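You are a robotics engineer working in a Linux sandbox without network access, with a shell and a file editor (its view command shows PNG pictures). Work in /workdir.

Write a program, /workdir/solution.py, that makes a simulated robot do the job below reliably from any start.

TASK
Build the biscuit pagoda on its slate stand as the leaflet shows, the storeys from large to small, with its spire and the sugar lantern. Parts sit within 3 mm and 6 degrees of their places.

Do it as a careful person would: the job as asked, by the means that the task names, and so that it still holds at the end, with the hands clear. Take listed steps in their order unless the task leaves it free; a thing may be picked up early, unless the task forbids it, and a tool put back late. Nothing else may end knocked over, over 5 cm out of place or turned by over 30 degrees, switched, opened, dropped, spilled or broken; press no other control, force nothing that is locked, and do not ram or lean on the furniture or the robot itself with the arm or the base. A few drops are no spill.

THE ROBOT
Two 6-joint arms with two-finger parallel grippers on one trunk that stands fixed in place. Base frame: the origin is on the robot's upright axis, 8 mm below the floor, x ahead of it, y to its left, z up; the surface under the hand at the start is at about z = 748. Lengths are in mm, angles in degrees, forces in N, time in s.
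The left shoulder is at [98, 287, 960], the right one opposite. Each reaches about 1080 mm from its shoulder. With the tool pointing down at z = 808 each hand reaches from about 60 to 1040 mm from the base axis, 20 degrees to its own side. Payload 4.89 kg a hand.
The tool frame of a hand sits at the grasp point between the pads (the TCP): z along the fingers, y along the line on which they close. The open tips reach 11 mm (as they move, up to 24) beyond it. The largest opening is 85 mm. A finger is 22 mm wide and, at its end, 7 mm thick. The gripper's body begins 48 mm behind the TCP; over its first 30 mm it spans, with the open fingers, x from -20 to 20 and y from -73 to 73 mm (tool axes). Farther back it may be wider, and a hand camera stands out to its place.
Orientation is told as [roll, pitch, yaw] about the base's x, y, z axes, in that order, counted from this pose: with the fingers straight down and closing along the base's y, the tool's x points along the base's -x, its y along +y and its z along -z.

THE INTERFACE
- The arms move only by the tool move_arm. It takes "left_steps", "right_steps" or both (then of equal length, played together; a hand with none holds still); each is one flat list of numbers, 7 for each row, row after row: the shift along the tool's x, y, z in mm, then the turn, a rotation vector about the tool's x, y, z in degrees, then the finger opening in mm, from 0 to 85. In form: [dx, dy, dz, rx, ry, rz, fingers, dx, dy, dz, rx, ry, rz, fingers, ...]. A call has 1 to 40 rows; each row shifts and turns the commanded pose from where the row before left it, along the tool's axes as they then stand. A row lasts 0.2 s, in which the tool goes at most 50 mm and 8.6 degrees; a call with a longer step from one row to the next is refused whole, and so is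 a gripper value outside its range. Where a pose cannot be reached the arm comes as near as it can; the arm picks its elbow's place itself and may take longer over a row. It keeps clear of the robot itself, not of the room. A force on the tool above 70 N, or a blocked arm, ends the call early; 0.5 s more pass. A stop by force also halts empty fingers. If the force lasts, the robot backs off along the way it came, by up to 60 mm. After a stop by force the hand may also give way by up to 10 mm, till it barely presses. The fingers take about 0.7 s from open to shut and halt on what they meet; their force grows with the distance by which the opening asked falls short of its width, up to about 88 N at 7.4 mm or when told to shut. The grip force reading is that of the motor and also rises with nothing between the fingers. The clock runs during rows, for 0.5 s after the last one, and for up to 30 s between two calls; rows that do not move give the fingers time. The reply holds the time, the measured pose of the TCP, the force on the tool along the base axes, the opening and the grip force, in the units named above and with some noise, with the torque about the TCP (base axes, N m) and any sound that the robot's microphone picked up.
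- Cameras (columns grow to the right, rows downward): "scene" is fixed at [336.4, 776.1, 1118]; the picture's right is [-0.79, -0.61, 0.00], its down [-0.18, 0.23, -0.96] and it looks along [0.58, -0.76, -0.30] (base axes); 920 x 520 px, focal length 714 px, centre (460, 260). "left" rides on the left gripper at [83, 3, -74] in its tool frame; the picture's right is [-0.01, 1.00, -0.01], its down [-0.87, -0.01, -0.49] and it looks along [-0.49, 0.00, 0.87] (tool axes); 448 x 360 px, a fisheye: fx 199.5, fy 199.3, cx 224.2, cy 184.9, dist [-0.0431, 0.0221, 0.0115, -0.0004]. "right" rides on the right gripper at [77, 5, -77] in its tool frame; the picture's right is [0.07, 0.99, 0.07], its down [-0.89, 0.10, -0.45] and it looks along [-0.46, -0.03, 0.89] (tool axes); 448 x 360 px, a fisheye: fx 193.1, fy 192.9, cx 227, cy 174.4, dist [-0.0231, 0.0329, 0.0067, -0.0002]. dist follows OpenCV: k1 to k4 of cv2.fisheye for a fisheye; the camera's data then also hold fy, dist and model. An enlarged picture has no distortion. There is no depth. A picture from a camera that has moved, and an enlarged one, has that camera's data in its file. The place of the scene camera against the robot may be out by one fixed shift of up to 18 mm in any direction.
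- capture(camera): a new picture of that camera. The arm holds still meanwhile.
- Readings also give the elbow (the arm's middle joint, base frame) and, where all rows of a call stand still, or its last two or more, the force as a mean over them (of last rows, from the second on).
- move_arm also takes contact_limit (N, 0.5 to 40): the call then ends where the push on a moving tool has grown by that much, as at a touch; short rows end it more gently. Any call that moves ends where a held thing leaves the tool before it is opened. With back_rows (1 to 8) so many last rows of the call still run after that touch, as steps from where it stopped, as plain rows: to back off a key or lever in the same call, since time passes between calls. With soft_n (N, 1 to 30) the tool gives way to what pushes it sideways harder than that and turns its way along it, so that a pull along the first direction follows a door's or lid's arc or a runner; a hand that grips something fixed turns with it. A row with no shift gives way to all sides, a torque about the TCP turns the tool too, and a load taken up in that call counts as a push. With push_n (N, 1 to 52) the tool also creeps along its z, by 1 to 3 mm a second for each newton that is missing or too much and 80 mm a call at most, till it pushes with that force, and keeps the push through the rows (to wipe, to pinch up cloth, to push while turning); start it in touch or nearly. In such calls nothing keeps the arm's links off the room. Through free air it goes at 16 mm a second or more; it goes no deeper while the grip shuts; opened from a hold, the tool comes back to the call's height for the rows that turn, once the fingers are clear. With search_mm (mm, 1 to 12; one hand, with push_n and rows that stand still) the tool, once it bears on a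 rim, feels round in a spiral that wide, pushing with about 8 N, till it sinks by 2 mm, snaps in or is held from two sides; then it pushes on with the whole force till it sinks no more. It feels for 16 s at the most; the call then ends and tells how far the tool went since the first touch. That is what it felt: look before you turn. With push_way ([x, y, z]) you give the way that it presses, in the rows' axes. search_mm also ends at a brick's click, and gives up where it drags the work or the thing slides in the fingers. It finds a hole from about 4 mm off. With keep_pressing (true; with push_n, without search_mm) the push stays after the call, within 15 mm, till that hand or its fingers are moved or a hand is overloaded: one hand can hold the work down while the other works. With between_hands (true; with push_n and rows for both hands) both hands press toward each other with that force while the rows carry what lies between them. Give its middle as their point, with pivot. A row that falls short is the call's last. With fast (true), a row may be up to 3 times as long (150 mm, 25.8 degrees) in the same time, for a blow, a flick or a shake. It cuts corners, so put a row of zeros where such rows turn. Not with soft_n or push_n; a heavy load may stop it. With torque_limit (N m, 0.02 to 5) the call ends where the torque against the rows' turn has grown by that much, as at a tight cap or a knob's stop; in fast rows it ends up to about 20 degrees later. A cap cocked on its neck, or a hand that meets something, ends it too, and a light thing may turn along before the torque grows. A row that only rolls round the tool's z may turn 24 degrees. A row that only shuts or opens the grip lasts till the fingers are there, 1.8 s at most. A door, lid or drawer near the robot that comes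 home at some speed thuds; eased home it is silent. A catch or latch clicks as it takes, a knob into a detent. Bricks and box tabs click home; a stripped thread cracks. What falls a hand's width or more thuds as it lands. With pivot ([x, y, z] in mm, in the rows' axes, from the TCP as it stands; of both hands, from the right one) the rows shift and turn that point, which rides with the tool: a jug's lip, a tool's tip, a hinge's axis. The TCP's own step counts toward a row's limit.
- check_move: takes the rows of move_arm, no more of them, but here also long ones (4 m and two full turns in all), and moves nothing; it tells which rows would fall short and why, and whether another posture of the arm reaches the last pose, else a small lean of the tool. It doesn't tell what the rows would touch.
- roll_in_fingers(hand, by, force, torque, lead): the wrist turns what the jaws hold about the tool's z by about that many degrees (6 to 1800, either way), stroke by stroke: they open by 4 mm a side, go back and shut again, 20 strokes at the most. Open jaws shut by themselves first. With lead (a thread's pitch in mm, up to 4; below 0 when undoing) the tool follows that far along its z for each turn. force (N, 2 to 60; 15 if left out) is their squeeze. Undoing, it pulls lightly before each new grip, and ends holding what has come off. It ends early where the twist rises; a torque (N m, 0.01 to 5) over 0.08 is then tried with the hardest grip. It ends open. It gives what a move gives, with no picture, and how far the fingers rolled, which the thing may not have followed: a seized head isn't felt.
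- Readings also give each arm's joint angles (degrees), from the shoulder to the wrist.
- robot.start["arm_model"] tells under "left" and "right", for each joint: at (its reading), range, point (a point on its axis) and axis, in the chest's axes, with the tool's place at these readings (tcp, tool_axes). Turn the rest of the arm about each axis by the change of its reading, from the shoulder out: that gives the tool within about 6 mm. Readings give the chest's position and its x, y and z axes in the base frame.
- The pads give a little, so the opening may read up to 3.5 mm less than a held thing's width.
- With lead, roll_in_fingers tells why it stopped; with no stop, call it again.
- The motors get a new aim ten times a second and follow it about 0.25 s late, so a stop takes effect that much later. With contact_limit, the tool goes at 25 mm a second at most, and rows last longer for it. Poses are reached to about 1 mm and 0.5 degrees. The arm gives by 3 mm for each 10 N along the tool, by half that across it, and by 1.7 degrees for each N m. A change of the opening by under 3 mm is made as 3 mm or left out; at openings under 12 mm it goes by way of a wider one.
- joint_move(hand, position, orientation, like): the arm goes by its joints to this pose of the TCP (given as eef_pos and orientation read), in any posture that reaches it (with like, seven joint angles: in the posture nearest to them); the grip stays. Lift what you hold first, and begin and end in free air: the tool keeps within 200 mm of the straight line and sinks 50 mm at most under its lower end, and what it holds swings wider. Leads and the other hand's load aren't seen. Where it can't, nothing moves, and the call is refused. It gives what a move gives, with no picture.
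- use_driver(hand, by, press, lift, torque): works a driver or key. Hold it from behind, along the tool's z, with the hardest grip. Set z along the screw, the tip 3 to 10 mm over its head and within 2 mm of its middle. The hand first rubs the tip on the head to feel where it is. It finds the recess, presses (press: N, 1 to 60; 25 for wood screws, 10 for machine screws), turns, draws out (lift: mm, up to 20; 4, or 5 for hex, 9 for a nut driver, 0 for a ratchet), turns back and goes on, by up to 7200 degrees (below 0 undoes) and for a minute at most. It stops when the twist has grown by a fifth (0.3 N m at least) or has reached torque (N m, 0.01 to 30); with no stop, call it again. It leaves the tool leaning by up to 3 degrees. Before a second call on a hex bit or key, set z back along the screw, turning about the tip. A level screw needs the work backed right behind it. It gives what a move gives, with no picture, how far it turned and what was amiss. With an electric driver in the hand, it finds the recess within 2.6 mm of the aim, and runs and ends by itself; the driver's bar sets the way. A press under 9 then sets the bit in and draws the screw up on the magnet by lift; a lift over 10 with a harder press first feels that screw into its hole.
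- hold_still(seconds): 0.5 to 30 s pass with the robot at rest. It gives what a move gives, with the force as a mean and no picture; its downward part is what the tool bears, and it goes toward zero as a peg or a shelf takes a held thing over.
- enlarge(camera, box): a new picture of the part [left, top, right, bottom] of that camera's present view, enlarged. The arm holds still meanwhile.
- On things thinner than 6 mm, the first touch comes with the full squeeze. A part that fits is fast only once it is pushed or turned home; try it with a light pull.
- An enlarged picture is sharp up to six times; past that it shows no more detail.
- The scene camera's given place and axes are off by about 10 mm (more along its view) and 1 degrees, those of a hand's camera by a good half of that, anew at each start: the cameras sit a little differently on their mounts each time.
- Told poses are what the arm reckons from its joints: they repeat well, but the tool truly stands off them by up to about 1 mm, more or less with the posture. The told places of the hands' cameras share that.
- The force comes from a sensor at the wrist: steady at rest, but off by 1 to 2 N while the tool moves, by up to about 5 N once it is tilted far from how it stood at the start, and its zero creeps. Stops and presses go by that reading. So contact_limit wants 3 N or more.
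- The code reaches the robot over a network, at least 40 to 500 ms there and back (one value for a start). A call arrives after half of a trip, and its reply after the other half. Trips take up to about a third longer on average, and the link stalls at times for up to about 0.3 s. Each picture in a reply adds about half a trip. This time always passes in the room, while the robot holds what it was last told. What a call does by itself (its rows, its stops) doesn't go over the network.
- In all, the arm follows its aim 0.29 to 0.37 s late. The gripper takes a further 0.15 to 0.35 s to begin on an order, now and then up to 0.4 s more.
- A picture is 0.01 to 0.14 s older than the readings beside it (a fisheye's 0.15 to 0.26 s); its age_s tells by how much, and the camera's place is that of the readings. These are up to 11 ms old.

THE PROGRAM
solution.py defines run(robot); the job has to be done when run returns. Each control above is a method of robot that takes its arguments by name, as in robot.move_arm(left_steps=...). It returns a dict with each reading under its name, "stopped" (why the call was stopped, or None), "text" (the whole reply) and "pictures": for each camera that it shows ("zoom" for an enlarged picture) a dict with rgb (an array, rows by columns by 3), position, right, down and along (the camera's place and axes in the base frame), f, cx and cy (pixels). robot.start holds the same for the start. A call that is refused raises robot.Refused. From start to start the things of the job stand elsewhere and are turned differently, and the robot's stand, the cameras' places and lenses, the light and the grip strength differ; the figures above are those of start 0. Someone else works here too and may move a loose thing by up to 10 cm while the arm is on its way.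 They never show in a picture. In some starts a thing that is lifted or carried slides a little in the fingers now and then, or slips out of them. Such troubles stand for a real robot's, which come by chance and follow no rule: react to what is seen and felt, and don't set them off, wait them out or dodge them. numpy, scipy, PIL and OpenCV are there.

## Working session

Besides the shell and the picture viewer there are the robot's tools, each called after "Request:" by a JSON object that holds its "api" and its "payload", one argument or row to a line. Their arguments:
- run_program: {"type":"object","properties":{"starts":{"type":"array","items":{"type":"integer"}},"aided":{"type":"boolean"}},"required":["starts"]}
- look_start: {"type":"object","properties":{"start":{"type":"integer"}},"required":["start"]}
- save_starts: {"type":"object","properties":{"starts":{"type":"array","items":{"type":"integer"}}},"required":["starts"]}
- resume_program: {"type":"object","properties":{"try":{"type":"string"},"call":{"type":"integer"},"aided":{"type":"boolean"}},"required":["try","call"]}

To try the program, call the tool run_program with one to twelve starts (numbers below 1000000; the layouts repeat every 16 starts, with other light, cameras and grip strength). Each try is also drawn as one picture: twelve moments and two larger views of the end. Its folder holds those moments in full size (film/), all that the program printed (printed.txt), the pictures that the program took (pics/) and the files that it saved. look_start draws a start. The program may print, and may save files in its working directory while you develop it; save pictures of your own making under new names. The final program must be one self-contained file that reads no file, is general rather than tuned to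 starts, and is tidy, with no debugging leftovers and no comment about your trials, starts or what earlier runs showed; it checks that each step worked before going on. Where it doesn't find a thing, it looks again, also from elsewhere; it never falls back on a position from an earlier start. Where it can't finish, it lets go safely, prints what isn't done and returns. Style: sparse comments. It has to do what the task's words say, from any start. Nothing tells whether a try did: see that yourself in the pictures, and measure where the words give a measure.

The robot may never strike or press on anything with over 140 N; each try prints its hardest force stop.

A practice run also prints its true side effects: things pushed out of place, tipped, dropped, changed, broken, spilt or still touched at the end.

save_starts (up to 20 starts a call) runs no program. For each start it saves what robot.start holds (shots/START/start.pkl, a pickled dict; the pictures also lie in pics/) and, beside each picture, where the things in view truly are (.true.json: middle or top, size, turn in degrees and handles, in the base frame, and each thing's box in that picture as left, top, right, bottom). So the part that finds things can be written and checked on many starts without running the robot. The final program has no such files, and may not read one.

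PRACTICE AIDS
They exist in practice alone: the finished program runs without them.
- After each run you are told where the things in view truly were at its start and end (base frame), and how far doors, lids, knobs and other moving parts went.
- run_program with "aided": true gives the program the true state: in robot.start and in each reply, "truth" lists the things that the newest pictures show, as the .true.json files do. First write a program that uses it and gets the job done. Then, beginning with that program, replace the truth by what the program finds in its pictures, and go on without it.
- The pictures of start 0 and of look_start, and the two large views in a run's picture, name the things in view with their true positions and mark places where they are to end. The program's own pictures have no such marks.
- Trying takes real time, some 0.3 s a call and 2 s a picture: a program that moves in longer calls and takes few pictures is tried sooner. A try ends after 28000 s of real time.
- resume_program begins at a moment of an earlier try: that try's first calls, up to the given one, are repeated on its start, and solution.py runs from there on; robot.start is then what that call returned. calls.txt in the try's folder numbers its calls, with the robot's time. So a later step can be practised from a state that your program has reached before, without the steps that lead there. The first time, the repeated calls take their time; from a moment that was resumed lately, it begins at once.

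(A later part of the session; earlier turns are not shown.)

```bash
cd /workdir && cat src/f_find.py
```

```text
# ---------------------------------------------------------------- finding things

WORK_LOW, WORK_HIGH = np.array([540.0, -660.0]), np.array([1140.0, 760.0])
VOXEL = 5.0


def stand_guesses(view, level, scale, count=4, cell=2.0):
    """Likely poses of the stand, by matching its plan against the picture as seen from above."""
    plan = lattice(WORK_LOW - 60, WORK_HIGH + 60, cell)
    uv = view.project(np.dstack([plan, np.full(plan.shape[:2], level - 4)]))
    grey = np.log(sample(view.layer('smooth'), uv).mean(2) + 10)
    grey[~view.inside(uv)] = np.median(grey[view.inside(uv)])
    patch = lattice((-130, -130), (130, 130), cell)
    found = []
    for yaw in range(0, 360, 5):
        x, y = np.moveaxis(patch @ rot(Z * yaw)[:2, :2] / scale + (25, 0), 2, 0)
        edge = np.maximum(np.abs(x - 25) - 105, np.abs(y) - 70)
        rim, plinth = (edge > 2) & (edge < 12), np.maximum(np.abs(x), np.abs(y)) < 34
        slate = (edge < 0) & ~plinth
        scores = [cv2.matchTemplate(grey, (m / m.sum()).astype(np.float32), cv2.TM_CCORR) for m in (rim, plinth, slate)]
        mottle = cv2.matchTemplate(grey * grey, (slate / slate.sum()).astype(np.float32), cv2.TM_CCORR) - scores[2] ** 2
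        score = np.minimum(scores[0], scores[1]) + 0.3 * scores[0] - 1.3 * scores[2] - np.sqrt(np.abs(mottle))
        i, j = np.unravel_index(score.argmax(), score.shape)
        middle = np.r_[plan[i + len(patch) // 2, j + len(patch) // 2], level]
        found.append((score[i, j], pose(middle - 25 * scale * heading(yaw), rot(Z * yaw))))
    guesses = []
    for _, T in sorted(found, key=lambda f: -f[0]):
        if all(gap(T, G)[0] > 30 or gap(T, G)[1] > 20 for G in guesses):
            guesses.append(T)
    return guesses[:count]


def solve_mount(shots, stand, known_scale):
    """Camera mount, stand pose and kit scale that best explain where the stand's edges were seen."""
    def unpack(x):
        return pose(x[:3], rot(x[3:6])), stand.T @ pose(x[6:9], rot(x[9:12])), stand.scale + x[12] / 100

    def misfit(x):
        mount, T, scale = unpack(x)
        parts = [x[:13] / (8, 8, 8, 1, 1, 1, 50, 50, 50, 1, 1, 20, 0.03 if known_scale else 4), x[13:] / 0.2]
        for (lens, local, uv), shift in zip(shots, x[13:].reshape(-1, 3)):
            camera = shifted(camera_pose(lens), shift) @ mount
            parts.append((lens_project(lens, apply(inv(camera) @ T, local * scale)) - uv).ravel() / 0.4)
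        return np.concatenate(parts)

    result = least_squares(misfit, np.zeros(13 + 3 * len(shots)), method='lm')
    return (*unpack(result.x), float(np.sqrt(np.mean(result.fun ** 2))))


def votes(views, colour, grid, bodies=(), sideways=False):
    """Share of the views in which each point has the colour, leaving out what known bodies account for."""
    alike = [b for b in bodies if b.shape.colour == ('green' if colour == 'green' else 'amber')]
    total = weight = single = 0
    for view in views:
        uv, ray = view.project(grid), view.eye - grid
        far = np.linalg.norm(ray, axis=-1)
        tint = sample(view.layer(colour) * view.uncovered(alike), uv)
        telling = sample(view.uncovered(bodies), uv)
        if sideways:
            telling = telling * ramp(ray[..., 2] / far, 1.0, 0.6)
        w = view.inside(uv) * ramp(far, 800, 400) * np.maximum(tint, telling)
        total, weight, single = total + w * tint, weight + w, np.maximum(single, w * tint)
    return (total - 0.6 * single) / (weight + 0.3)


def table_top(views, plan):
    pale = ndimage.binary_opening(votes(views, 'pale', plan) > 0.6, iterations=4)
    mask = np.zeros(pale.shape, np.uint8)
    if pale.any():
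        cv2.fillConvexPoly(mask, cv2.convexHull(np.argwhere(pale)[:, ::-1].astype(np.int32)), 1)
    return mask > 0


def spots(share, blur, spacing):
    """How well each point of the grid suits a coloured spot of this size."""
    return (ndimage.gaussian_filter(share, np.array(blur) / VOXEL, mode='constant')
            - 0.4 * ndimage.gaussian_filter(share, (spacing / VOXEL, spacing / VOXEL, 0)))


def ranked(views, trials, others):
    """Fitted trials with their quality, the one that explains most edges first."""
    fits = [(track(views, trial, (2, 2, 2, 3, 3, 3), others), trial) for trial in trials]
    return sorted(fits, key=lambda f: (0.5 - f[0]) * (1 if isinstance(f[1].shape, Ornament) else f[1].shape.half))


def recognise(views, point, parts, others):
    """Which of these parts the views show near the point: its quality and a fitted copy of it."""
    places = lattice(point - 27, point + 27, 3).reshape(-1, 3)
    best = 0.0, None
    for turns in parts[0].shape.postures():
        trials = [t for part in parts for t in sweep(views, part, turns, places, others)[:max(1, 5 // len(parts))]]
        first = ranked(views, trials, others)[0][1]
        best = max(best, ranked(views, [part.at(first.T) for part in parts], others)[0], key=lambda f: f[0])
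        if best[0] > 0.72 or len(parts) > 3:
            break
    return best


class Finder(Cell):
    """Calibrates the hand cameras on the stand and keeps track of where the parts are."""

    def __init__(self, robot):
        super().__init__(robot)
        self.stand = Body('slate stand', Stand(), scale=0.96)
        self.parts = []
        for size, wall, panes, roof in (('large', 44, 5, 66), ('middle', 38, 4, 58), ('small', 32, 3, 50)):
            self.parts += [Body(size + ' wall, slot up', Wall(wall, panes, 1)), Body(size + ' wall, slot down', Wall(wall, panes, -1)),
                           Body(size + ' roof', Roof(roof, size == 'small'))]
        self.parts += [Body('sugar lantern', lantern_shape()), Body('spire', spire_shape())]
        self.bodies = [self.stand] + self.parts
        self.placed = []

    def loose(self):
        return [p for p in self.parts if p not in self.placed and all(p is not arm.held for arm in self.arms)]

    def overview(self, arm, x, y, azimuth=180, elevation=68):
        for back, more in ((0, 0), (60, 0), (0, 80), (60, 80), (120, 80), (200, 120)):
            T = self.eye_pose(arm, np.array([x - back, y, self.board]), azimuth, elevation, 310 + more)
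            if arm.kin.spare(T) > 10 and self.room(arm, [T])[0] > 25:
                self.travel(arm, T)
                break
        self.wait()
        return self.capture(arm)

    def find_stand(self, arm):
        sign = np.sign(arm.kin.base[1])
        for x, y in ((830, 120), (780, -60), (800, 300), (700, 100)):
            view = self.overview(arm, x, y * sign)
            fits = []
            for T in stand_guesses(view, self.board + 24 * self.stand.scale, self.stand.scale):
                trial = self.stand.at(T)
                fits.append((track([view], trial, (5, 5, 8, 0.7, 0.7, 3)), trial.T))
            quality, T = max(fits, key=lambda f: f[0])
            if quality > 0.55:
                self.stand.T = T
                return
        raise Setback('the slate stand is not to be seen')

    def calibration_shots(self, arm, stand, known_scale):
        shots, error = [], np.inf
        for swing, elevation, distance, spin in ((0, 60, 330, 0), (0, 65, 215, 0), (-50, 52, 240, 0), (-20, 55, 240, -80),
                                                 (0, 38, 260, 0), (50, 52, 240, 0), (20, 55, 240, 80), (0, 60, 260, 140)):
            centre = stand.world((12, 0, 0))
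            poses = [self.eye_pose(arm, centre, bearing(arm.kin.base - centre) + swing * share, elevation - drop, distance + more, spin)
                     for more, share, drop in itertools.product((0, 40, 90), (1, 0.7), (0, 8, 16))]
            T = next((T for T in poses if arm.kin.spare(T) > 15 and self.room(arm, [T])[0] > 15), None)
            if T is None:
                continue
            self.travel(arm, T)
            self.wait(0.8)
            view = self.zoom(arm, centre, 95)
            seen = stand.at(stand.T)
            track([view], seen, (9, 9, 9, 1.5, 1.5, 2))
            refine([view], {seen: (20, 10)}, jitter=0.01)
            if agreement([view], seen) < 0.6:
                continue
            trace = Trace(view, seen, [])
            shots.append((view.lens, trace.local[::5], trace.uv[::5]))
            arm.mount, stand.T, stand.scale, error = solve_mount(shots, stand.at(stand.T), known_scale or len(shots) < 4)
        return len(shots) >= 6 and error < 1.0

    def calibrate(self):
        first, second = self.arms
        for arm in self.arms:
            self.gauge_fingers(arm)
        for _ in range(4):
            self.park(second)
            self.find_stand(first)
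            if not self.calibration_shots(first, self.stand, False):
                continue
            self.board = self.stand.world((0, 0, -24))[2]
            self.park(first)
            twin = self.stand.at(self.stand.T)
            if self.calibration_shots(second, twin, True) and np.all(np.less(gap(twin.T, self.stand.T), (3.5, 0.8))):
                second.bias = self.stand.T[:3, 3] - twin.T[:3, 3]
                second.T = shifted(second.T, second.bias)
                for part in self.parts:
                    part.scale = self.stand.scale
                return
        raise Setback('the cameras could not be calibrated on the stand')

    def survey(self, arm, attempt):
        for each in (arm, self.other(arm)):
            self.park(each)
        self.set_fingers(arm, 85)
        sign = np.sign(arm.kin.base[1])
        dx, dy, swing = ((0, 0, 0), (110, 50, -15), (-70, -50, 15))[attempt]
        stops = [(900, 90, 180, 68), (730, 260, 180, 68), (900, 420, 180, 68), (800, 430, 120, 42),
                 (720, 400, 160, 38), (700, 270, 180, 38), (740, 130, 200, 38)]
        return [self.overview(arm, x + dx, 30 + (y + dy) * sign, (azimuth + swing) * sign, elevation)
                for x, y, azimuth, elevation in stops]

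    def examine(self, point, parts):
        """Looks closely at a point for one of these parts and notes which of their kind is there, if any."""
        arm = self.nearest_arms(point)[0]
        radius = 20 + 0.85 * max(part.radius for part in parts)
        views = self.look(arm, point, radius, [], elevation=42)
        quality, found = recognise(views, point, parts, self.known())
        if quality > 0.45:
            facing = found.T[:3, 1] if isinstance(found.shape, Wall) else None
            views += self.look(arm, found.middle, radius - 10, [found], 1, 38, facing=facing, taken=[v.eye for v in views])
            kin = {part.name: part for part in self.loose() if type(part.shape) is type(found.shape)}
            quality, found = ranked(views, [part.at(found.T) for part in kin.values()], self.known())[0]
            if quality > 0.58:
                kin[found.name].T = found.T

    def prospects(self, views, kind, grid):
        """How likely each point of the grid is to hold a part of this kind that is not yet known."""
        known = self.known()
        if kind is Roof:
            score = spots(votes(views, 'green', grid, known), (20, 20, 4), kind.spacing)
        elif kind is Wall:
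            score = spots(votes(views, 'tan', grid, known), (9, 9, 11), kind.spacing)
        else:  # from above, the lantern's cap hides its colour
            score = spots(sum(votes(views, colour, grid, known, sideways=True) for colour in ('tan', 'gold')), (4, 4, 4), kind.spacing)
            for wall in (b for b in known if isinstance(b.shape, Wall)):
                score[np.linalg.norm(grid - wall.middle, axis=-1) < 60] *= 0.6
        table = ndimage.gaussian_filter(table_top(views, grid[:, :, 0]).astype(float), 4)
        return score * (0.25 + 0.75 * table[..., None] ** 2)

    def hunt(self, views, kind):
        """Examines the likeliest spots until all parts of one kind are found."""
        grid = lattice((*WORK_LOW, self.board - 10), (*WORK_HIGH, self.board + 60), VOXEL)
        fresh = np.ones(grid.shape[:3], bool)
        for _ in range(14):
            missing = [p for p in self.parts if p.T is None and isinstance(p.shape, kind)]
            score = fresh * self.prospects(views, kind, grid) if missing else np.zeros(1)
            if score.max() < 0.04:
                return
            point = grid[np.unravel_index(score.argmax(), score.shape)]
            fresh &= np.linalg.norm(grid - point, axis=-1) > kind.spacing
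            with contextlib.suppress(Setback):
                self.examine(point, missing)

    def search(self, wanted):
        """Surveys the table for all parts that are not where they were last seen."""
        for attempt in range(3):
            views = [view for arm in self.arms[::-1] if not arm.held for view in self.survey(arm, attempt)]
            for part in self.loose():
                if part.T is not None:
                    nearest = sorted(views, key=lambda v: norm(v.eye - part.middle))[:4]
                    if agreement(nearest, part, self.known()) < 0.4:
                        part.T = None
            for kind in (Roof, Wall, Ornament):
                self.hunt(views, kind)
            plan = lattice((*WORK_LOW, self.board + 13), (*WORK_HIGH, self.board + 13), 2)[:, :, 0]
            wood = ndimage.binary_opening(votes(views, 'tan', plan, self.known()) > 0.6, iterations=2)
            wood &= ndimage.binary_erosion(table_top(views, plan - 24 * Z), iterations=16)
            self.bumps = [Body('holders', Bumps(wood, 2.0, 4.0), pose(plan[0, 0]))] if wood.any() else []
            self.back = max([self.back] + [b.middle[0] + 60 for b in self.known() if not isinstance(b.shape, Ornament)])
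            if all(part.T is not None for part in wanted):
                return
```

```bash
cd /workdir && cat src/g_grasp.py
```

```text
# ---------------------------------------------------------------- taking parts

STANDOFF = 50.0
SPARE = 7.0
THINNEST = 5.9  # asked to close further, the jaws bite with their full force


class Grip:
    """A way to hold a part: the tool's pose in the part's frame, with the contact at (side, depth) on the pads."""

    def __init__(self, contact, R, width, cost, side=0.0, depth=11.0, play=6.0):
        self.T = pose(np.array(contact) - R @ (side, 0, tip_reach(width) - depth), R)
        self.width, self.open, self.cost = width, min(width + 2 * play, 85.0), cost

    def fits(self, body):
        for opening in (self.width, self.open):
            balls = hand_balls(opening)
            clear = body.at(inv(self.T)).distance(balls[:, :3]) - balls[:, 3]
            if (clear < np.where(balls[:, 3] > 6, 2.5, -0.6)).any():
                return False
        return True

    def clear_of(self, other):
        mine, its = (np.vstack([hand_balls(opening) for opening in (g.width, g.open)]) for g in (self, other))
        return float((cdist(apply(self.T, mine[:, :3]), apply(other.T, its[:, :3])) - mine[:, 3:] - its[:, 3]).min())


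def tilted(degrees):
    return rot(Y * degrees) @ DOWN


def shallow_grip(frame, tilt, low, high, width, cost, play=6.0):
    """Grips the band between two heights in a frame, with the pads' lowest corner on its lower edge."""
    pad = lattice((-11, 0, -36), (11, 0, 0), 1).reshape(-1, 3) @ tilted(tilt).T
    rise = low - pad[:, 2].min()
    across = pad[pad[:, 2] + rise < high, 0].mean()
    return Grip(apply(frame, (-across, 0, rise)), frame[:3, :3] @ tilted(tilt), width, cost, depth=0, play=play)


def wall_grips(wall):
    s, length = wall.scale, 2 * wall.shape.half * wall.scale
    for tilt, x, z in itertools.product(range(-180, 180, 15), (0, -18, 18, -24, 24, -30, 30), (10, -10)):
        if abs(x) < length / 2 - 6:
            yield Grip((x, 0, z), tilted(tilt), 7 * s, 0.7 + abs(tilt) / 100 + abs(x) / 30 + (z < 0) / 3, play=4.0)
    endwise, flat = turn(90 * Z), [turn(90 * X), turn(-90 * X)]
    if length < 79:
        for tilt, z in itertools.product(range(-180, 180, 10), (10, -10)):
            yield Grip(Z * z, endwise[:3, :3] @ tilted(tilt), length, abs(tilt) / 100 + (z < 0) / 3)
        for tilt, face in itertools.product(range(-60, 61, 15), flat):
            yield shallow_grip(face @ endwise, tilt, -2.2, 3.3, length, 1.0)
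    end = max(31, wall.shape.half - 2) * s
    for x, width in ((0, 52 * s), (-end, 42 * s), (end, 42 * s)):
        for tilt, face in itertools.product(range(-45, 46, 15), flat):
            yield shallow_grip(shifted(face, X * x), tilt, -2.2, 3.3, width, 1.0 + abs(tilt) / 60)


def roof_grips(roof):
    low, high, width = np.array([17.3, Roof.height, 2 * Roof.block]) * roof.scale
    for tilt in range(-60, 61, 6):
        yield shallow_grip(np.eye(4), tilt, low, high, width, abs(tilt) / 50)


def ornament_grips(ornament, stations):
    for (z, radius), tilt, margin, side, play in itertools.product(stations, range(-105, 106, 15), (9, 7, 5), (0, -1, 1), (5, 2.5)):
        cost = abs(tilt) / 250 + (9 - margin) / 6 + abs(side) / 5 + (5 - play) / 4
        yield Grip(Z * z * ornament.scale, tilted(tilt), 2 * radius * ornament.scale, cost, side * (11 - margin), margin, play)


def grips(body):
    if isinstance(body.shape, Ornament):
        return ornament_grips(body, body.shape.stations[:1])
    return wall_grips(body) if isinstance(body.shape, Wall) else roof_grips(body)


def twins(body, T):
    """The poses in which the body looks the same as in T."""
    if isinstance(body.shape, Ornament) and T[2, 2] < 0.995:
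        T = pose(T[:3, 3], axes(T[:3, 2], cross(Z, T[:3, 2])))
    return [T @ turn(Z * spin) for spin in range(0, 360, body.shape.period)]


def backed_off(T, distance=STANDOFF):
    return T @ pose(-Z * distance)


class Handler(Finder):
    """Plans grasps, picks parts up and puts them down."""

    def strain(self, arm, body, grip, rise, floor, need):
        """How awkward it is to hold the body where it is and up to some height above; infinite if impossible."""
        T = body.T @ grip.T
        coming = [backed_off(T, d) for d in (0, 12, 28, STANDOFF)]
        going = [shifted(T, Z * rise * share) for share in (0, 0.4, 1)]
        spare = min(arm.kin.spare(P) for P in (T, coming[-1], going[-1]))
        if spare < SPARE or abs(arm.kin.roll(T)) > arm.kin.roll_limit - 10:
            return np.inf
        room = np.r_[self.room(arm, coming, grip.open, body, floor=floor), self.room(arm, going, grip.width, body, floor=floor)]
        if room.min() < need:
            return np.inf
        return (ramp(room.min(), 4, -4) * 2.4 + ramp(room[3], 25, 0) * 0.3 + ramp(spare, 45, 5) * 0.7
                + abs(arm.kin.roll(T)) / 900 + angle(T[:3, 2], -Z) / 300 + ramp(abs(T[1, 3] - arm.kin.base[1]), 480, 800))

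    def best_target(self, arm, part, grip, targets, rise, need=0.6):
        floor = min(apply(targets[0], part.shape.skin * part.scale)[:, 2].min(), self.board + 14)
        targets = [T for T in targets if (T @ grip.T)[2, 2] < 0.3 and arm.kin.spare(T @ grip.T) > SPARE]
        if targets:
            clear = self.clearance(carry(np.array(targets) @ grip.T, hand_balls(grip.open, arm.case)), part, floor)
            targets = list(itertools.compress(targets, clear >= need))
        return min(((self.strain(arm, part.at(T), grip, rise, floor, need), T) for T in targets[::1 + len(targets) // 14]),
                   key=lambda o: o[0], default=(np.inf, None))

    def best_start(self, arm, part, grip, need=0.6):
        """The part's pose in the grasp; a wall that is hard to reach may be leant a little in its holder."""
        best = self.best_target(arm, part, grip, twins(part, part.T), 20, need)
        foot = pose(Z * part.shape.low[2] * part.scale)
        for lean in (3, 6):
            if isinstance(part.shape, Wall) and part.T[2, 2] > 0.99 and best[0] > lean / 3:
                leant = twins(part, part.T @ foot @ turn(X * lean) @ inv(foot)) + twins(part, part.T @ foot @ turn(-X * lean) @ inv(foot))
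                strain, T = self.best_target(arm, part, grip, leant, 20, need)
                best = min(best, (strain + lean / 3, T), key=lambda o: o[0])
        return best

    def choose(self, part, options, targets, rise, need=0.6):
        """The best arm, grip, pose of the part in the grasp and target for a transfer, or None."""
        best, plan = np.inf, None
        for grip in sorted(options, key=lambda g: g.cost):
            if grip.cost > best - 0.5:
                break
            for arm in self.arms if grip.fits(part) else []:
                take, start = self.best_start(arm, part, grip, need)
                if grip.cost + take < best:
                    put, target = self.best_target(arm, part, grip, targets, rise)
                    if grip.cost + take + put < best:
                        best, plan = grip.cost + take + put, (arm, grip, start, target)
        return plan

    def meeting(self, giver, first, second):
        """A pose in free air at which both arms can hold a part with these grips, or None."""
        taker, a, b = self.other(giver), first.T[:3, 2], second.T[:3, 2]
        if not 55 < angle(a, b) < 150 or first.clear_of(second) < 5:
            return None
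        for (x, height), dip, swing in itertools.product(((560, 220), (600, 380)), (45, 20, 70), (0, -20, 20)):
            R = rot(Z * swing) @ axes(rot(Y * dip) @ X, taker.kin.base - giver.kin.base) @ axes(a + b, a - b).T
            P = pose((x, 0, self.board + height), R)
            hands = (giver, P @ first.T), (taker, P @ second.T)
            if all(min(arm.kin.spare(Q, 0.85) for Q in (T, backed_off(T))) > 20 and abs(arm.kin.roll(T)) < 150
                   and self.room(arm, [T, backed_off(T)], 60).min() > 40 for arm, T in hands):
                mine, its = (arm.kin.balls(T) for arm, T in hands)
                if (cdist(mine[:, :3], its[:, :3]) - mine[:, 3:] - its[:, 3]).min() > 40:
                    return P
        return None

    def choose_handover(self, part, options, targets, rise):
        """The giving arm, its grip, the part's pose in it, the other arm's grip and where they meet, or None."""
        options = [g for g in options if g.fits(part)]
        plans = []
        for giver in self.arms:
            takes = [(g, *self.best_start(giver, part, g)) for g in options]
            puts = [(g, self.best_target(self.other(giver), part, g, targets, rise)[0]) for g in options]
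            plans += [(first.cost + take + second.cost + put, giver, first, start, second)
                      for first, take, start in takes for second, put in puts if np.isfinite(take + put)]
        for _, giver, first, start, second in sorted(plans, key=lambda p: p[0]):
            P = self.meeting(giver, first, second)
            if P is not None:
                return giver, first, start, second, P
        return None

    def confirm(self, part, views):
        """Refits a part; it counts as lost unless the newest picture bears it out."""
        holders = [arm for arm in self.arms if arm.held is part]
        for doubt in ((2, 2, 2, 1.5, 1.5, 1.5), (5, 5, 3, 6, 6, 6)):
            trial = part.at(part.T)
            track(views, trial, doubt, self.known())
            if agreement(views[-1:], trial, self.known()) > 0.5:
                part.T = trial.T
                for arm in holders:
                    arm.hold = inv(arm.T) @ part.T
                return
        part.T = part.T if holders else None
        raise Setback('the %s is no longer where it was' % part.name)

    def check_hold(self, arm):
        if arm.pinch < 0.7:
            part, arm.held = arm.held, None
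            part.T = None
            raise Setback('the %s is not in the fingers' % part.name)

    def close_on(self, arm, grip, force):
        """Closes the fingers with a little over this force; they land off the opening asked, so it may take a few goes."""
        aim = grip.width - 0.3 - 1.2 * force / arm.stiffness
        force = min(force, 0.8 * arm.stiffness * (grip.width + 0.3 - THINNEST))
        for attempt in range(8):
            self.set_fingers(arm, max(aim, THINNEST))
            if not -3.5 < arm.width - grip.width < 2.5:
                break
            if arm.pinch > force * (1 - 0.06 * attempt):
                return True
            aim -= 0.6 * (force - arm.pinch) / arm.stiffness
            self.set_fingers(arm, min(grip.open, grip.width + 8) - 0.37 * (attempt % 3))
        return False

    def seize(self, arm, part, grip, offset):
        """Looks at the part from afar and from close by, then closes the fingers on it."""
        self.set_fingers(arm, 85)
        views = self.look(arm, part.middle, part.radius + 8, [part], 1, facing=part.T[:3, 1] if isinstance(part.shape, Wall) else None)
        self.confirm(part, views)
        self.set_fingers(arm, grip.open)
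        self.travel(arm, backed_off(part.T @ offset @ grip.T))
        self.wait()
        self.confirm(part, views + [self.zoom(arm, part.middle, part.radius)])
        start = part.T @ offset
        goal = start @ grip.T
        blocked = self.slide(arm, backed_off(goal, 28), 4, 5) or self.slide(arm, goal, 2, 5)
        if not blocked:
            self.settle(arm, goal)
        if blocked or not self.close_on(arm, grip, part.shape.pinch):
            self.set_fingers(arm, grip.open)
            self.slide(arm, backed_off(goal), 6)
            raise Setback('the fingers did not get hold of the %s' % part.name)
        arm.held, arm.hold, arm.grip = part, inv(arm.T) @ start, grip

    def pick(self, part, arm, grip, start):
        self.seize(arm, part, grip, inv(part.T) @ start)
        stuck = self.slide(arm, shifted(arm.T, 20 * Z), 3, 15)
        self.check_hold(arm)
        if stuck:
            self.let_go(arm)
            raise Setback('the %s does not come free' % part.name)

    def hand_over(self, giver, grip, meeting):
        taker = self.other(giver)
        self.park(taker)
        self.travel(giver, meeting @ inv(giver.hold))
        self.seize(taker, giver.held, grip, np.eye(4))
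        self.let_go(giver)
        self.check_hold(taker)
        self.park(giver)

    def let_go(self, arm):
        arm.held = None
        self.set_fingers(arm, arm.grip.open)
        self.slide(arm, backed_off(arm.T), 5, limit=6)

    def put_down(self, arm, target):
        goal = target @ inv(arm.hold)
        self.travel(arm, shifted(goal, 25 * Z))
        if not self.slide(arm, shifted(goal, 4 * Z), 3, limit=4):
            self.slide(arm, shifted(goal, -0.5 * Z), 0.8, limit=4)
        self.check_hold(arm)
        self.let_go(arm)
```

```bash
cd /workdir && cat src/h_build.py
```

```text
# ---------------------------------------------------------------- building

HOVER = 14.0


class Builder(Handler):
    """Sets the parts in their seats, one arm carrying and the other watching."""

    def __init__(self, robot):
        super().__init__(robot)
        self.lantern, self.spire = self.parts[-2:]
        self.vacant = []

    # -- where things belong

    def supports(self, part):
        if part is self.lantern:
            return [self.stand]
        index = self.parts.index(part) if part is not self.spire else 9
        return self.bodies[index - index % 3:index + 1]

    def nominal(self, part):
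        """The part's place in the stand's frame."""
        if part is self.stand:
            return np.eye(4)
        if part is self.lantern:
            return pose((Stand.lantern_hole - Z * Ornament.peg) * part.scale)
        storey, step = divmod(self.parts.index(part), 3)
        height = -Ornament.peg if part is self.spire else Wall.shoulder * (1, 1, 2)[step]
        return pose(Z * (storey * (2 * Wall.shoulder + Roof.height) + height) * part.scale, rot(Z * (0, 90, 0)[step]))

    def seat(self, part):
        """The part's place as the parts that bear it actually sit."""
        bearers = self.supports(part)[-2:]
        wanted = self.nominal(part)
        offers = [inv(self.stand.T) @ b.T @ inv(self.nominal(b)) @ wanted for b in bearers]
        yaw = np.mean([angle_about(Z, wanted[:3, 0], T[:3, 0]) for T in offers])
        return self.stand.T @ pose(np.mean([T[:3, 3] for T in offers], axis=0), rot(Z * yaw) @ wanted[:3, :3])

    def joints(self, part):
        """Heights over its seat at which the part enters a slot, socket or hole."""
        if isinstance(part.shape, Ornament):
            return [Ornament.peg * part.scale]
        whole = Wall.shoulder + Wall.tab
        crossing = isinstance(part.shape, Wall) and part.shape.slot < 0
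        return [h * part.scale for h in ([2 * whole, whole] if crossing else []) + [Wall.tab]]

    @staticmethod
    def nearest_twin(part, T, near):
        if isinstance(part.shape, Ornament):
            return pose(T[:3, 3], axes(T[:3, 2], near[:3, 1]))
        return min(twins(part, T), key=lambda twin: gap(twin, near)[1])

    def sits(self, part, place, within):
        part.T = self.nearest_twin(part, part.T, place)
        return bool(np.all(np.less(gap(part.T, place), within)))

    # -- keeping an eye on the tower

    def watch_stand(self, arm):
        """Follows the stand, and what is on it, if it has been moved."""
        for each in (arm, self.other(arm)):
            self.park(each)
            self.wait()
            stand = self.stand.at(self.stand.T)
            view = self.zoom(arm, stand.middle, 125)
            if track([view], stand, (2, 2, 0.5, 0.1, 0.1, 1), self.known()) > 0.55 and gap(stand.T, self.stand.T)[0] < 3:
                return
        for dx, dy in ((0, 0), (-60, 80), (-60, -80)):
            view = self.overview(arm, *(self.stand.middle[:2] + (dx, dy)), bearing(arm.kin.base - stand.middle), 55)
            places = lattice(self.stand.middle - (120, 120, 0), self.stand.middle + (120, 120, 0), 5)[:, :, 0].reshape(-1, 3)
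            trials = sweep([view], stand, spun([self.stand.T[:3, :3]], 3), places, [])[:6]
            stand = max(trials, key=lambda t: track([view], t, (4, 4, 2, 0.5, 0.5, 2), self.carried(t)))
            views = self.look(arm, stand.middle, 130, [], elevation=35, distance=340)
            if track(views, stand, (3, 3, 3, 1, 1, 2), self.carried(stand)) > 0.6:
                for part, moved in zip(self.placed, self.carried(stand)):
                    part.T = moved.T
                self.stand.T = stand.T
                self.review(arm)
                raise Setback('the stand has moved')
        raise Setback('the stand is not to be seen')

    def carried(self, stand):
        return [part.at(stand.T @ inv(self.stand.T) @ part.T) for part in self.placed]

    def review(self, arm):
        """Checks all that is built; what is amiss, and all above it, counts as loose again."""
        if not self.placed:
            return
        top = max(part.middle[2] for part in self.placed) + 35 - self.stand.T[2, 3]
        views = self.look(arm, self.stand.world((25, -10, top / 2 - 10)), max(top / 2 + 30, 115), self.placed, 3, 22, 330)
        refine(views, {self.stand: (0.2, 0.1), **{p: (1.0, 1.5) for p in self.placed}}, self.known(), (2.5, 1.5, 1.0), 0.6)
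        for part in list(self.placed):
            seen = agreement(views, part, self.known()) > 0.45
            borne = all(b is self.stand or b in self.placed for b in self.supports(part))
            if not (seen and borne and self.sits(part, self.stand.T @ self.nominal(part), (3, 6))):
                self.placed.remove(part)
                part.T = part.T if seen else None

    # -- setting a part in

    def measure(self, arm, part, views, doubt):
        """Fits the part together with its supports; tells whether all of them are borne out."""
        supports = self.supports(part)
        track(views, part, doubt, self.known(), arm.T[:3, :3])
        refine(views, {part: (1.5, 2.0), **{b: (0.25, 0.4) for b in supports if b is not self.stand}, self.stand: (0.05, 0.03)},
               self.known(), (2.4, 1.5, 1.0, 0.7), 0.6)
        return min(agreement(views, b, self.known()) for b in [part] + supports[-2:]) > 0.5

    def sights(self, arm, part, count):
        """Pictures of the part at its seat: some from the other arm, then one from its own."""
        seat = self.seat(part)
        centre = (part.middle + seat[:3, 3]) / 2 - 8 * Z
        radius = 0.75 * part.radius + norm(part.middle - seat[:3, 3]) / 2 + 12
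        self.wait()
        views = self.look(self.other(arm), centre, radius, [part] + self.supports(part)[-2:], count, 24, 230)
        return views + [self.zoom(arm, centre, radius)]

    def align(self, arm, part):
        """Brings the part right over its seat; returns the tool's pose for the seated part."""
        for attempt in range(5):
            close = part.T[2, 3] - self.seat(part)[2, 3] < self.joints(part)[0] + 7
            views = self.sights(arm, part, 3 if close else 1 + (attempt > 0))
            self.check_hold(arm)
            expected = inv(self.seat(part)) @ part.T
            if not any(self.measure(arm, part, views, doubt) for doubt in ((1.5, 0.7, 1.5, 1, 3, 1), (5, 1, 5, 3, 14, 3))):
                raise Setback('the %s or its seat does not look as it should' % part.name)
            arm.hold = inv(arm.T) @ part.T
            surprise = gap(inv(self.seat(part)) @ part.T, expected)
            goal = self.nearest_twin(part, self.seat(part), part.T) @ inv(arm.hold)
            if self.room(arm, [goal, shifted(goal, Z * (self.joints(part)[0] + HOVER))], floor=self.board).min() < -self.leeway(part):
                raise Setback('the %s has slid too far in the fingers' % part.name)
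            large = surprise[0] > 3 or surprise[1] > 4
            above = shifted(goal, Z * (self.joints(part)[0] + (HOVER if large else 4)))
            self.slide(arm, above, 3, limit=4)
            if close and surprise[0] < 2 and surprise[1] < 3:
                return goal
        raise Setback('the %s does not keep still over its seat' % part.name)

    @staticmethod
    def leeway(part):
        """How far above its seat the part may be let go."""
        return 5.0 if isinstance(part.shape, Ornament) else 1.0

    def lower(self, arm, height, step, rest):
        """Goes straight down, gently; tells whether the way was free."""
        stopped = self.slide(arm, shifted(arm.T, Z * (height - arm.T[2, 3])), step, limit=4)
        push = self.weigh(arm)[2] - rest
        self.check_hold(arm)
        return not stopped and push < 2.0

    def pushed_back(self, part, point):
        """How far a point of the held part is seen above where the fingers should have it; a light grip gives unfelt."""
        seen = part.at(part.T)
        track([self.zoom(arm, part.middle, part.radius) for arm in self.arms], seen, (0.7, 0.7, 1.5, 3, 3, 1), self.known())
        return seen.world(point)[2] - part.world(point)[2]

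    def insert(self, arm, part, goal, rings):
        """Lowers the part joint by joint, feeling around on so many rings where it bears on a rim."""
        rest = self.weigh(arm)[2]
        yaw = bearing(self.stand.T[:3, 0])
        nudges = [0 * Z] + [r * heading(yaw + a + b) for r, b in ((0.7, 0), (1.0, 45), (1.4, 0))[:rings] for a in (0, 180, 90, 270)]
        for joint, mouth in zip(self.joints(part), part.shape.low[2] * np.array([1, 0, 1])):
            for nudge in nudges:
                above = shifted(goal, nudge + Z * (joint + 2))
                if not self.lower(arm, above[2, 3], 1.5, rest):
                    return False
                self.settle(arm, above, part.world(Z * mouth), 0.2)
                free = self.lower(arm, above[2, 3] - 4.7, 0.6, rest)
                if self.pushed_back(part, Z * mouth) > 1.3:
                    return False
                if free:
                    goal = shifted(goal, nudge)
                    break
                self.slide(arm, above, 2)
            else:
                return False
        short = max(-0.3, 0.3 - self.room(arm, [goal], floor=self.board)[0])
        self.lower(arm, goal[2, 3] + short, 0.6, rest)
        return arm.T[2, 3] - goal[2, 3] < self.leeway(part) + 1.5

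    def place(self, arm):
        part, grip = arm.held, arm.grip
        self.watch_stand(self.other(arm))
        rise = self.joints(part)[0] + HOVER
        grip.T = inv(arm.hold)
        strain, target = self.best_target(arm, part, grip, twins(part, self.seat(part)), rise, -self.leeway(part))
        if np.isinf(strain) or any(b not in self.placed + [self.stand] for b in self.supports(part)):
            self.lay_down(arm)
            return
        self.travel(arm, shifted(target @ grip.T, Z * rise))
        for attempt in range(3):
            goal = self.align(arm, part)
            if self.insert(arm, part, goal, attempt + 1):
                break
            self.slide(arm, shifted(arm.T, Z * (goal[2, 3] + rise - arm.T[2, 3])), 3, limit=8)
        else:
            raise Setback('the %s does not go in' % part.name)
        self.let_go(arm)
        seen = self.measure(arm, part, self.sights(arm, part, 2), (0.7, 0.7, 0.7, 1, 1, 1))
        if not (seen and self.sits(part, self.seat(part), (1.8, 5.5 if isinstance(part.shape, Ornament) else 2.5))):
            raise Setback('the %s does not sit right' % part.name)
        self.placed.append(part)

    # -- fetching a part

    def resting_places(self, part):
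        """Poses in which the part can lie where a roof has been, or else on the slate."""
        spots = self.vacant + [self.stand.world((102, 20, -8))]
        others = [b for b in self.known(part) if b is not self.stand]
        spots = sorted(spots, key=lambda p: min([b.distance(p) for b in others] + [99]) < part.radius + 5)[:max(1, len(spots) - 1)]
        places = []
        for spot, R in itertools.product(spots, spun([rot(X * part.shape.lying), rot(X * -part.shape.lying)], 30)):
            points = part.shape.skin @ R.T * part.scale
            places.append(pose(spot - (*points[:, :2].mean(0), points[:, 2].min()), R))
        return places

    def lay_down(self, arm):
        part = arm.held
        arm.grip.T = inv(arm.hold)
        for drop in (0, 5, 10, 20, 40):
            strain, target = self.best_target(arm, part, arm.grip, [shifted(T, Z * drop) for T in self.resting_places(part)], 25, 0.3)
            if np.isfinite(strain):
                return self.put_down(arm, target)
        raise Setback('there is no place to put the %s down' % part.name)

    def set_aside(self, part):
        for need in (0.6, -1.5, -3.5):
            plan = self.choose(part, ornament_grips(part, part.shape.stations), self.resting_places(part), 25, need)
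            if plan:
                self.pick(part, *plan[:3])
                return self.put_down(plan[0], plan[3])
        raise Setback('the %s cannot be reached' % part.name)

    def fetch(self, part):
        """Picks the part up, or does one thing that helps toward that."""
        ornaments = [p for p in (self.lantern, self.spire) if p in self.loose() and p.T is not None]
        lifted = np.vstack([part.world(part.shape.skin) + Z * h for h in (6, 12, 18, 24)])
        for other in ornaments:
            if part not in ornaments and other.distance(lifted).min() < 1:
                return self.set_aside(other)
        for choice in ornaments if part in ornaments else [part]:
            plan = self.choose(choice, grips(choice), twins(choice, self.seat(choice)), self.joints(choice)[0] + HOVER)
            if plan:
                self.pick(choice, *plan[:3])
                if isinstance(choice.shape, Roof) and abs(plan[2][2, 3] - self.board) < 3:
                    self.vacant.append(plan[2][:3, 3])
                return
        if isinstance(part.shape, Wall):
            plan = self.choose_handover(part, grips(part), twins(part, self.seat(part)), self.joints(part)[0] + HOVER)
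            if plan:
                self.pick(part, *plan[:3])
                return self.hand_over(plan[0], *plan[3:])
        near = [p for p in ornaments if norm(p.middle - part.middle) < 150]
        if not near:
            raise Setback('there is no way to grip the %s' % part.name)
        self.set_aside(min(near, key=lambda p: norm(p.middle - part.middle)))

    # -- the whole job

    def advance(self):
        for arm in self.arms:
            if arm.held:
                self.check_hold(arm)
                return self.place(arm)
        part = self.loose()[0]
        if part.T is not None:
            return self.fetch(part)
        self.search(self.loose())
        if part.T is None:
            raise Setback('the %s is not to be found' % part.name)

    def build(self):
        self.calibrate()
        setbacks = 0
        for _ in range(90):
            count = len(self.placed)
            try:
                if count < len(self.parts):
                    self.advance()
                else:
                    self.review(self.nearest_arms(self.stand.middle)[0])
                    if len(self.placed) == count:
                        return
            except (Setback, self.robot.Refused) as trouble:
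                print('Setback: %s.' % trouble)
                self.wait(1.0)
                setbacks += 1
            setbacks *= len(self.placed) <= count
            if setbacks > 7:
                return

    def withdraw(self):
        for arm in self.arms:
            with contextlib.suppress(Setback, self.robot.Refused):
                if arm.held:
                    self.lay_down(arm)
                self.park(arm)


def run(robot):
    builder = Builder(robot)
    try:
        builder.build()
    except (Setback, robot.Refused) as trouble:
        print('Stopped: %s.' % trouble)
    builder.withdraw()
    missing = [part.name for part in builder.parts if part not in builder.placed]
    print('Not in place: %s.' % '; '.join(missing) if missing else 'The pagoda is built, with its spire and lantern.')
```

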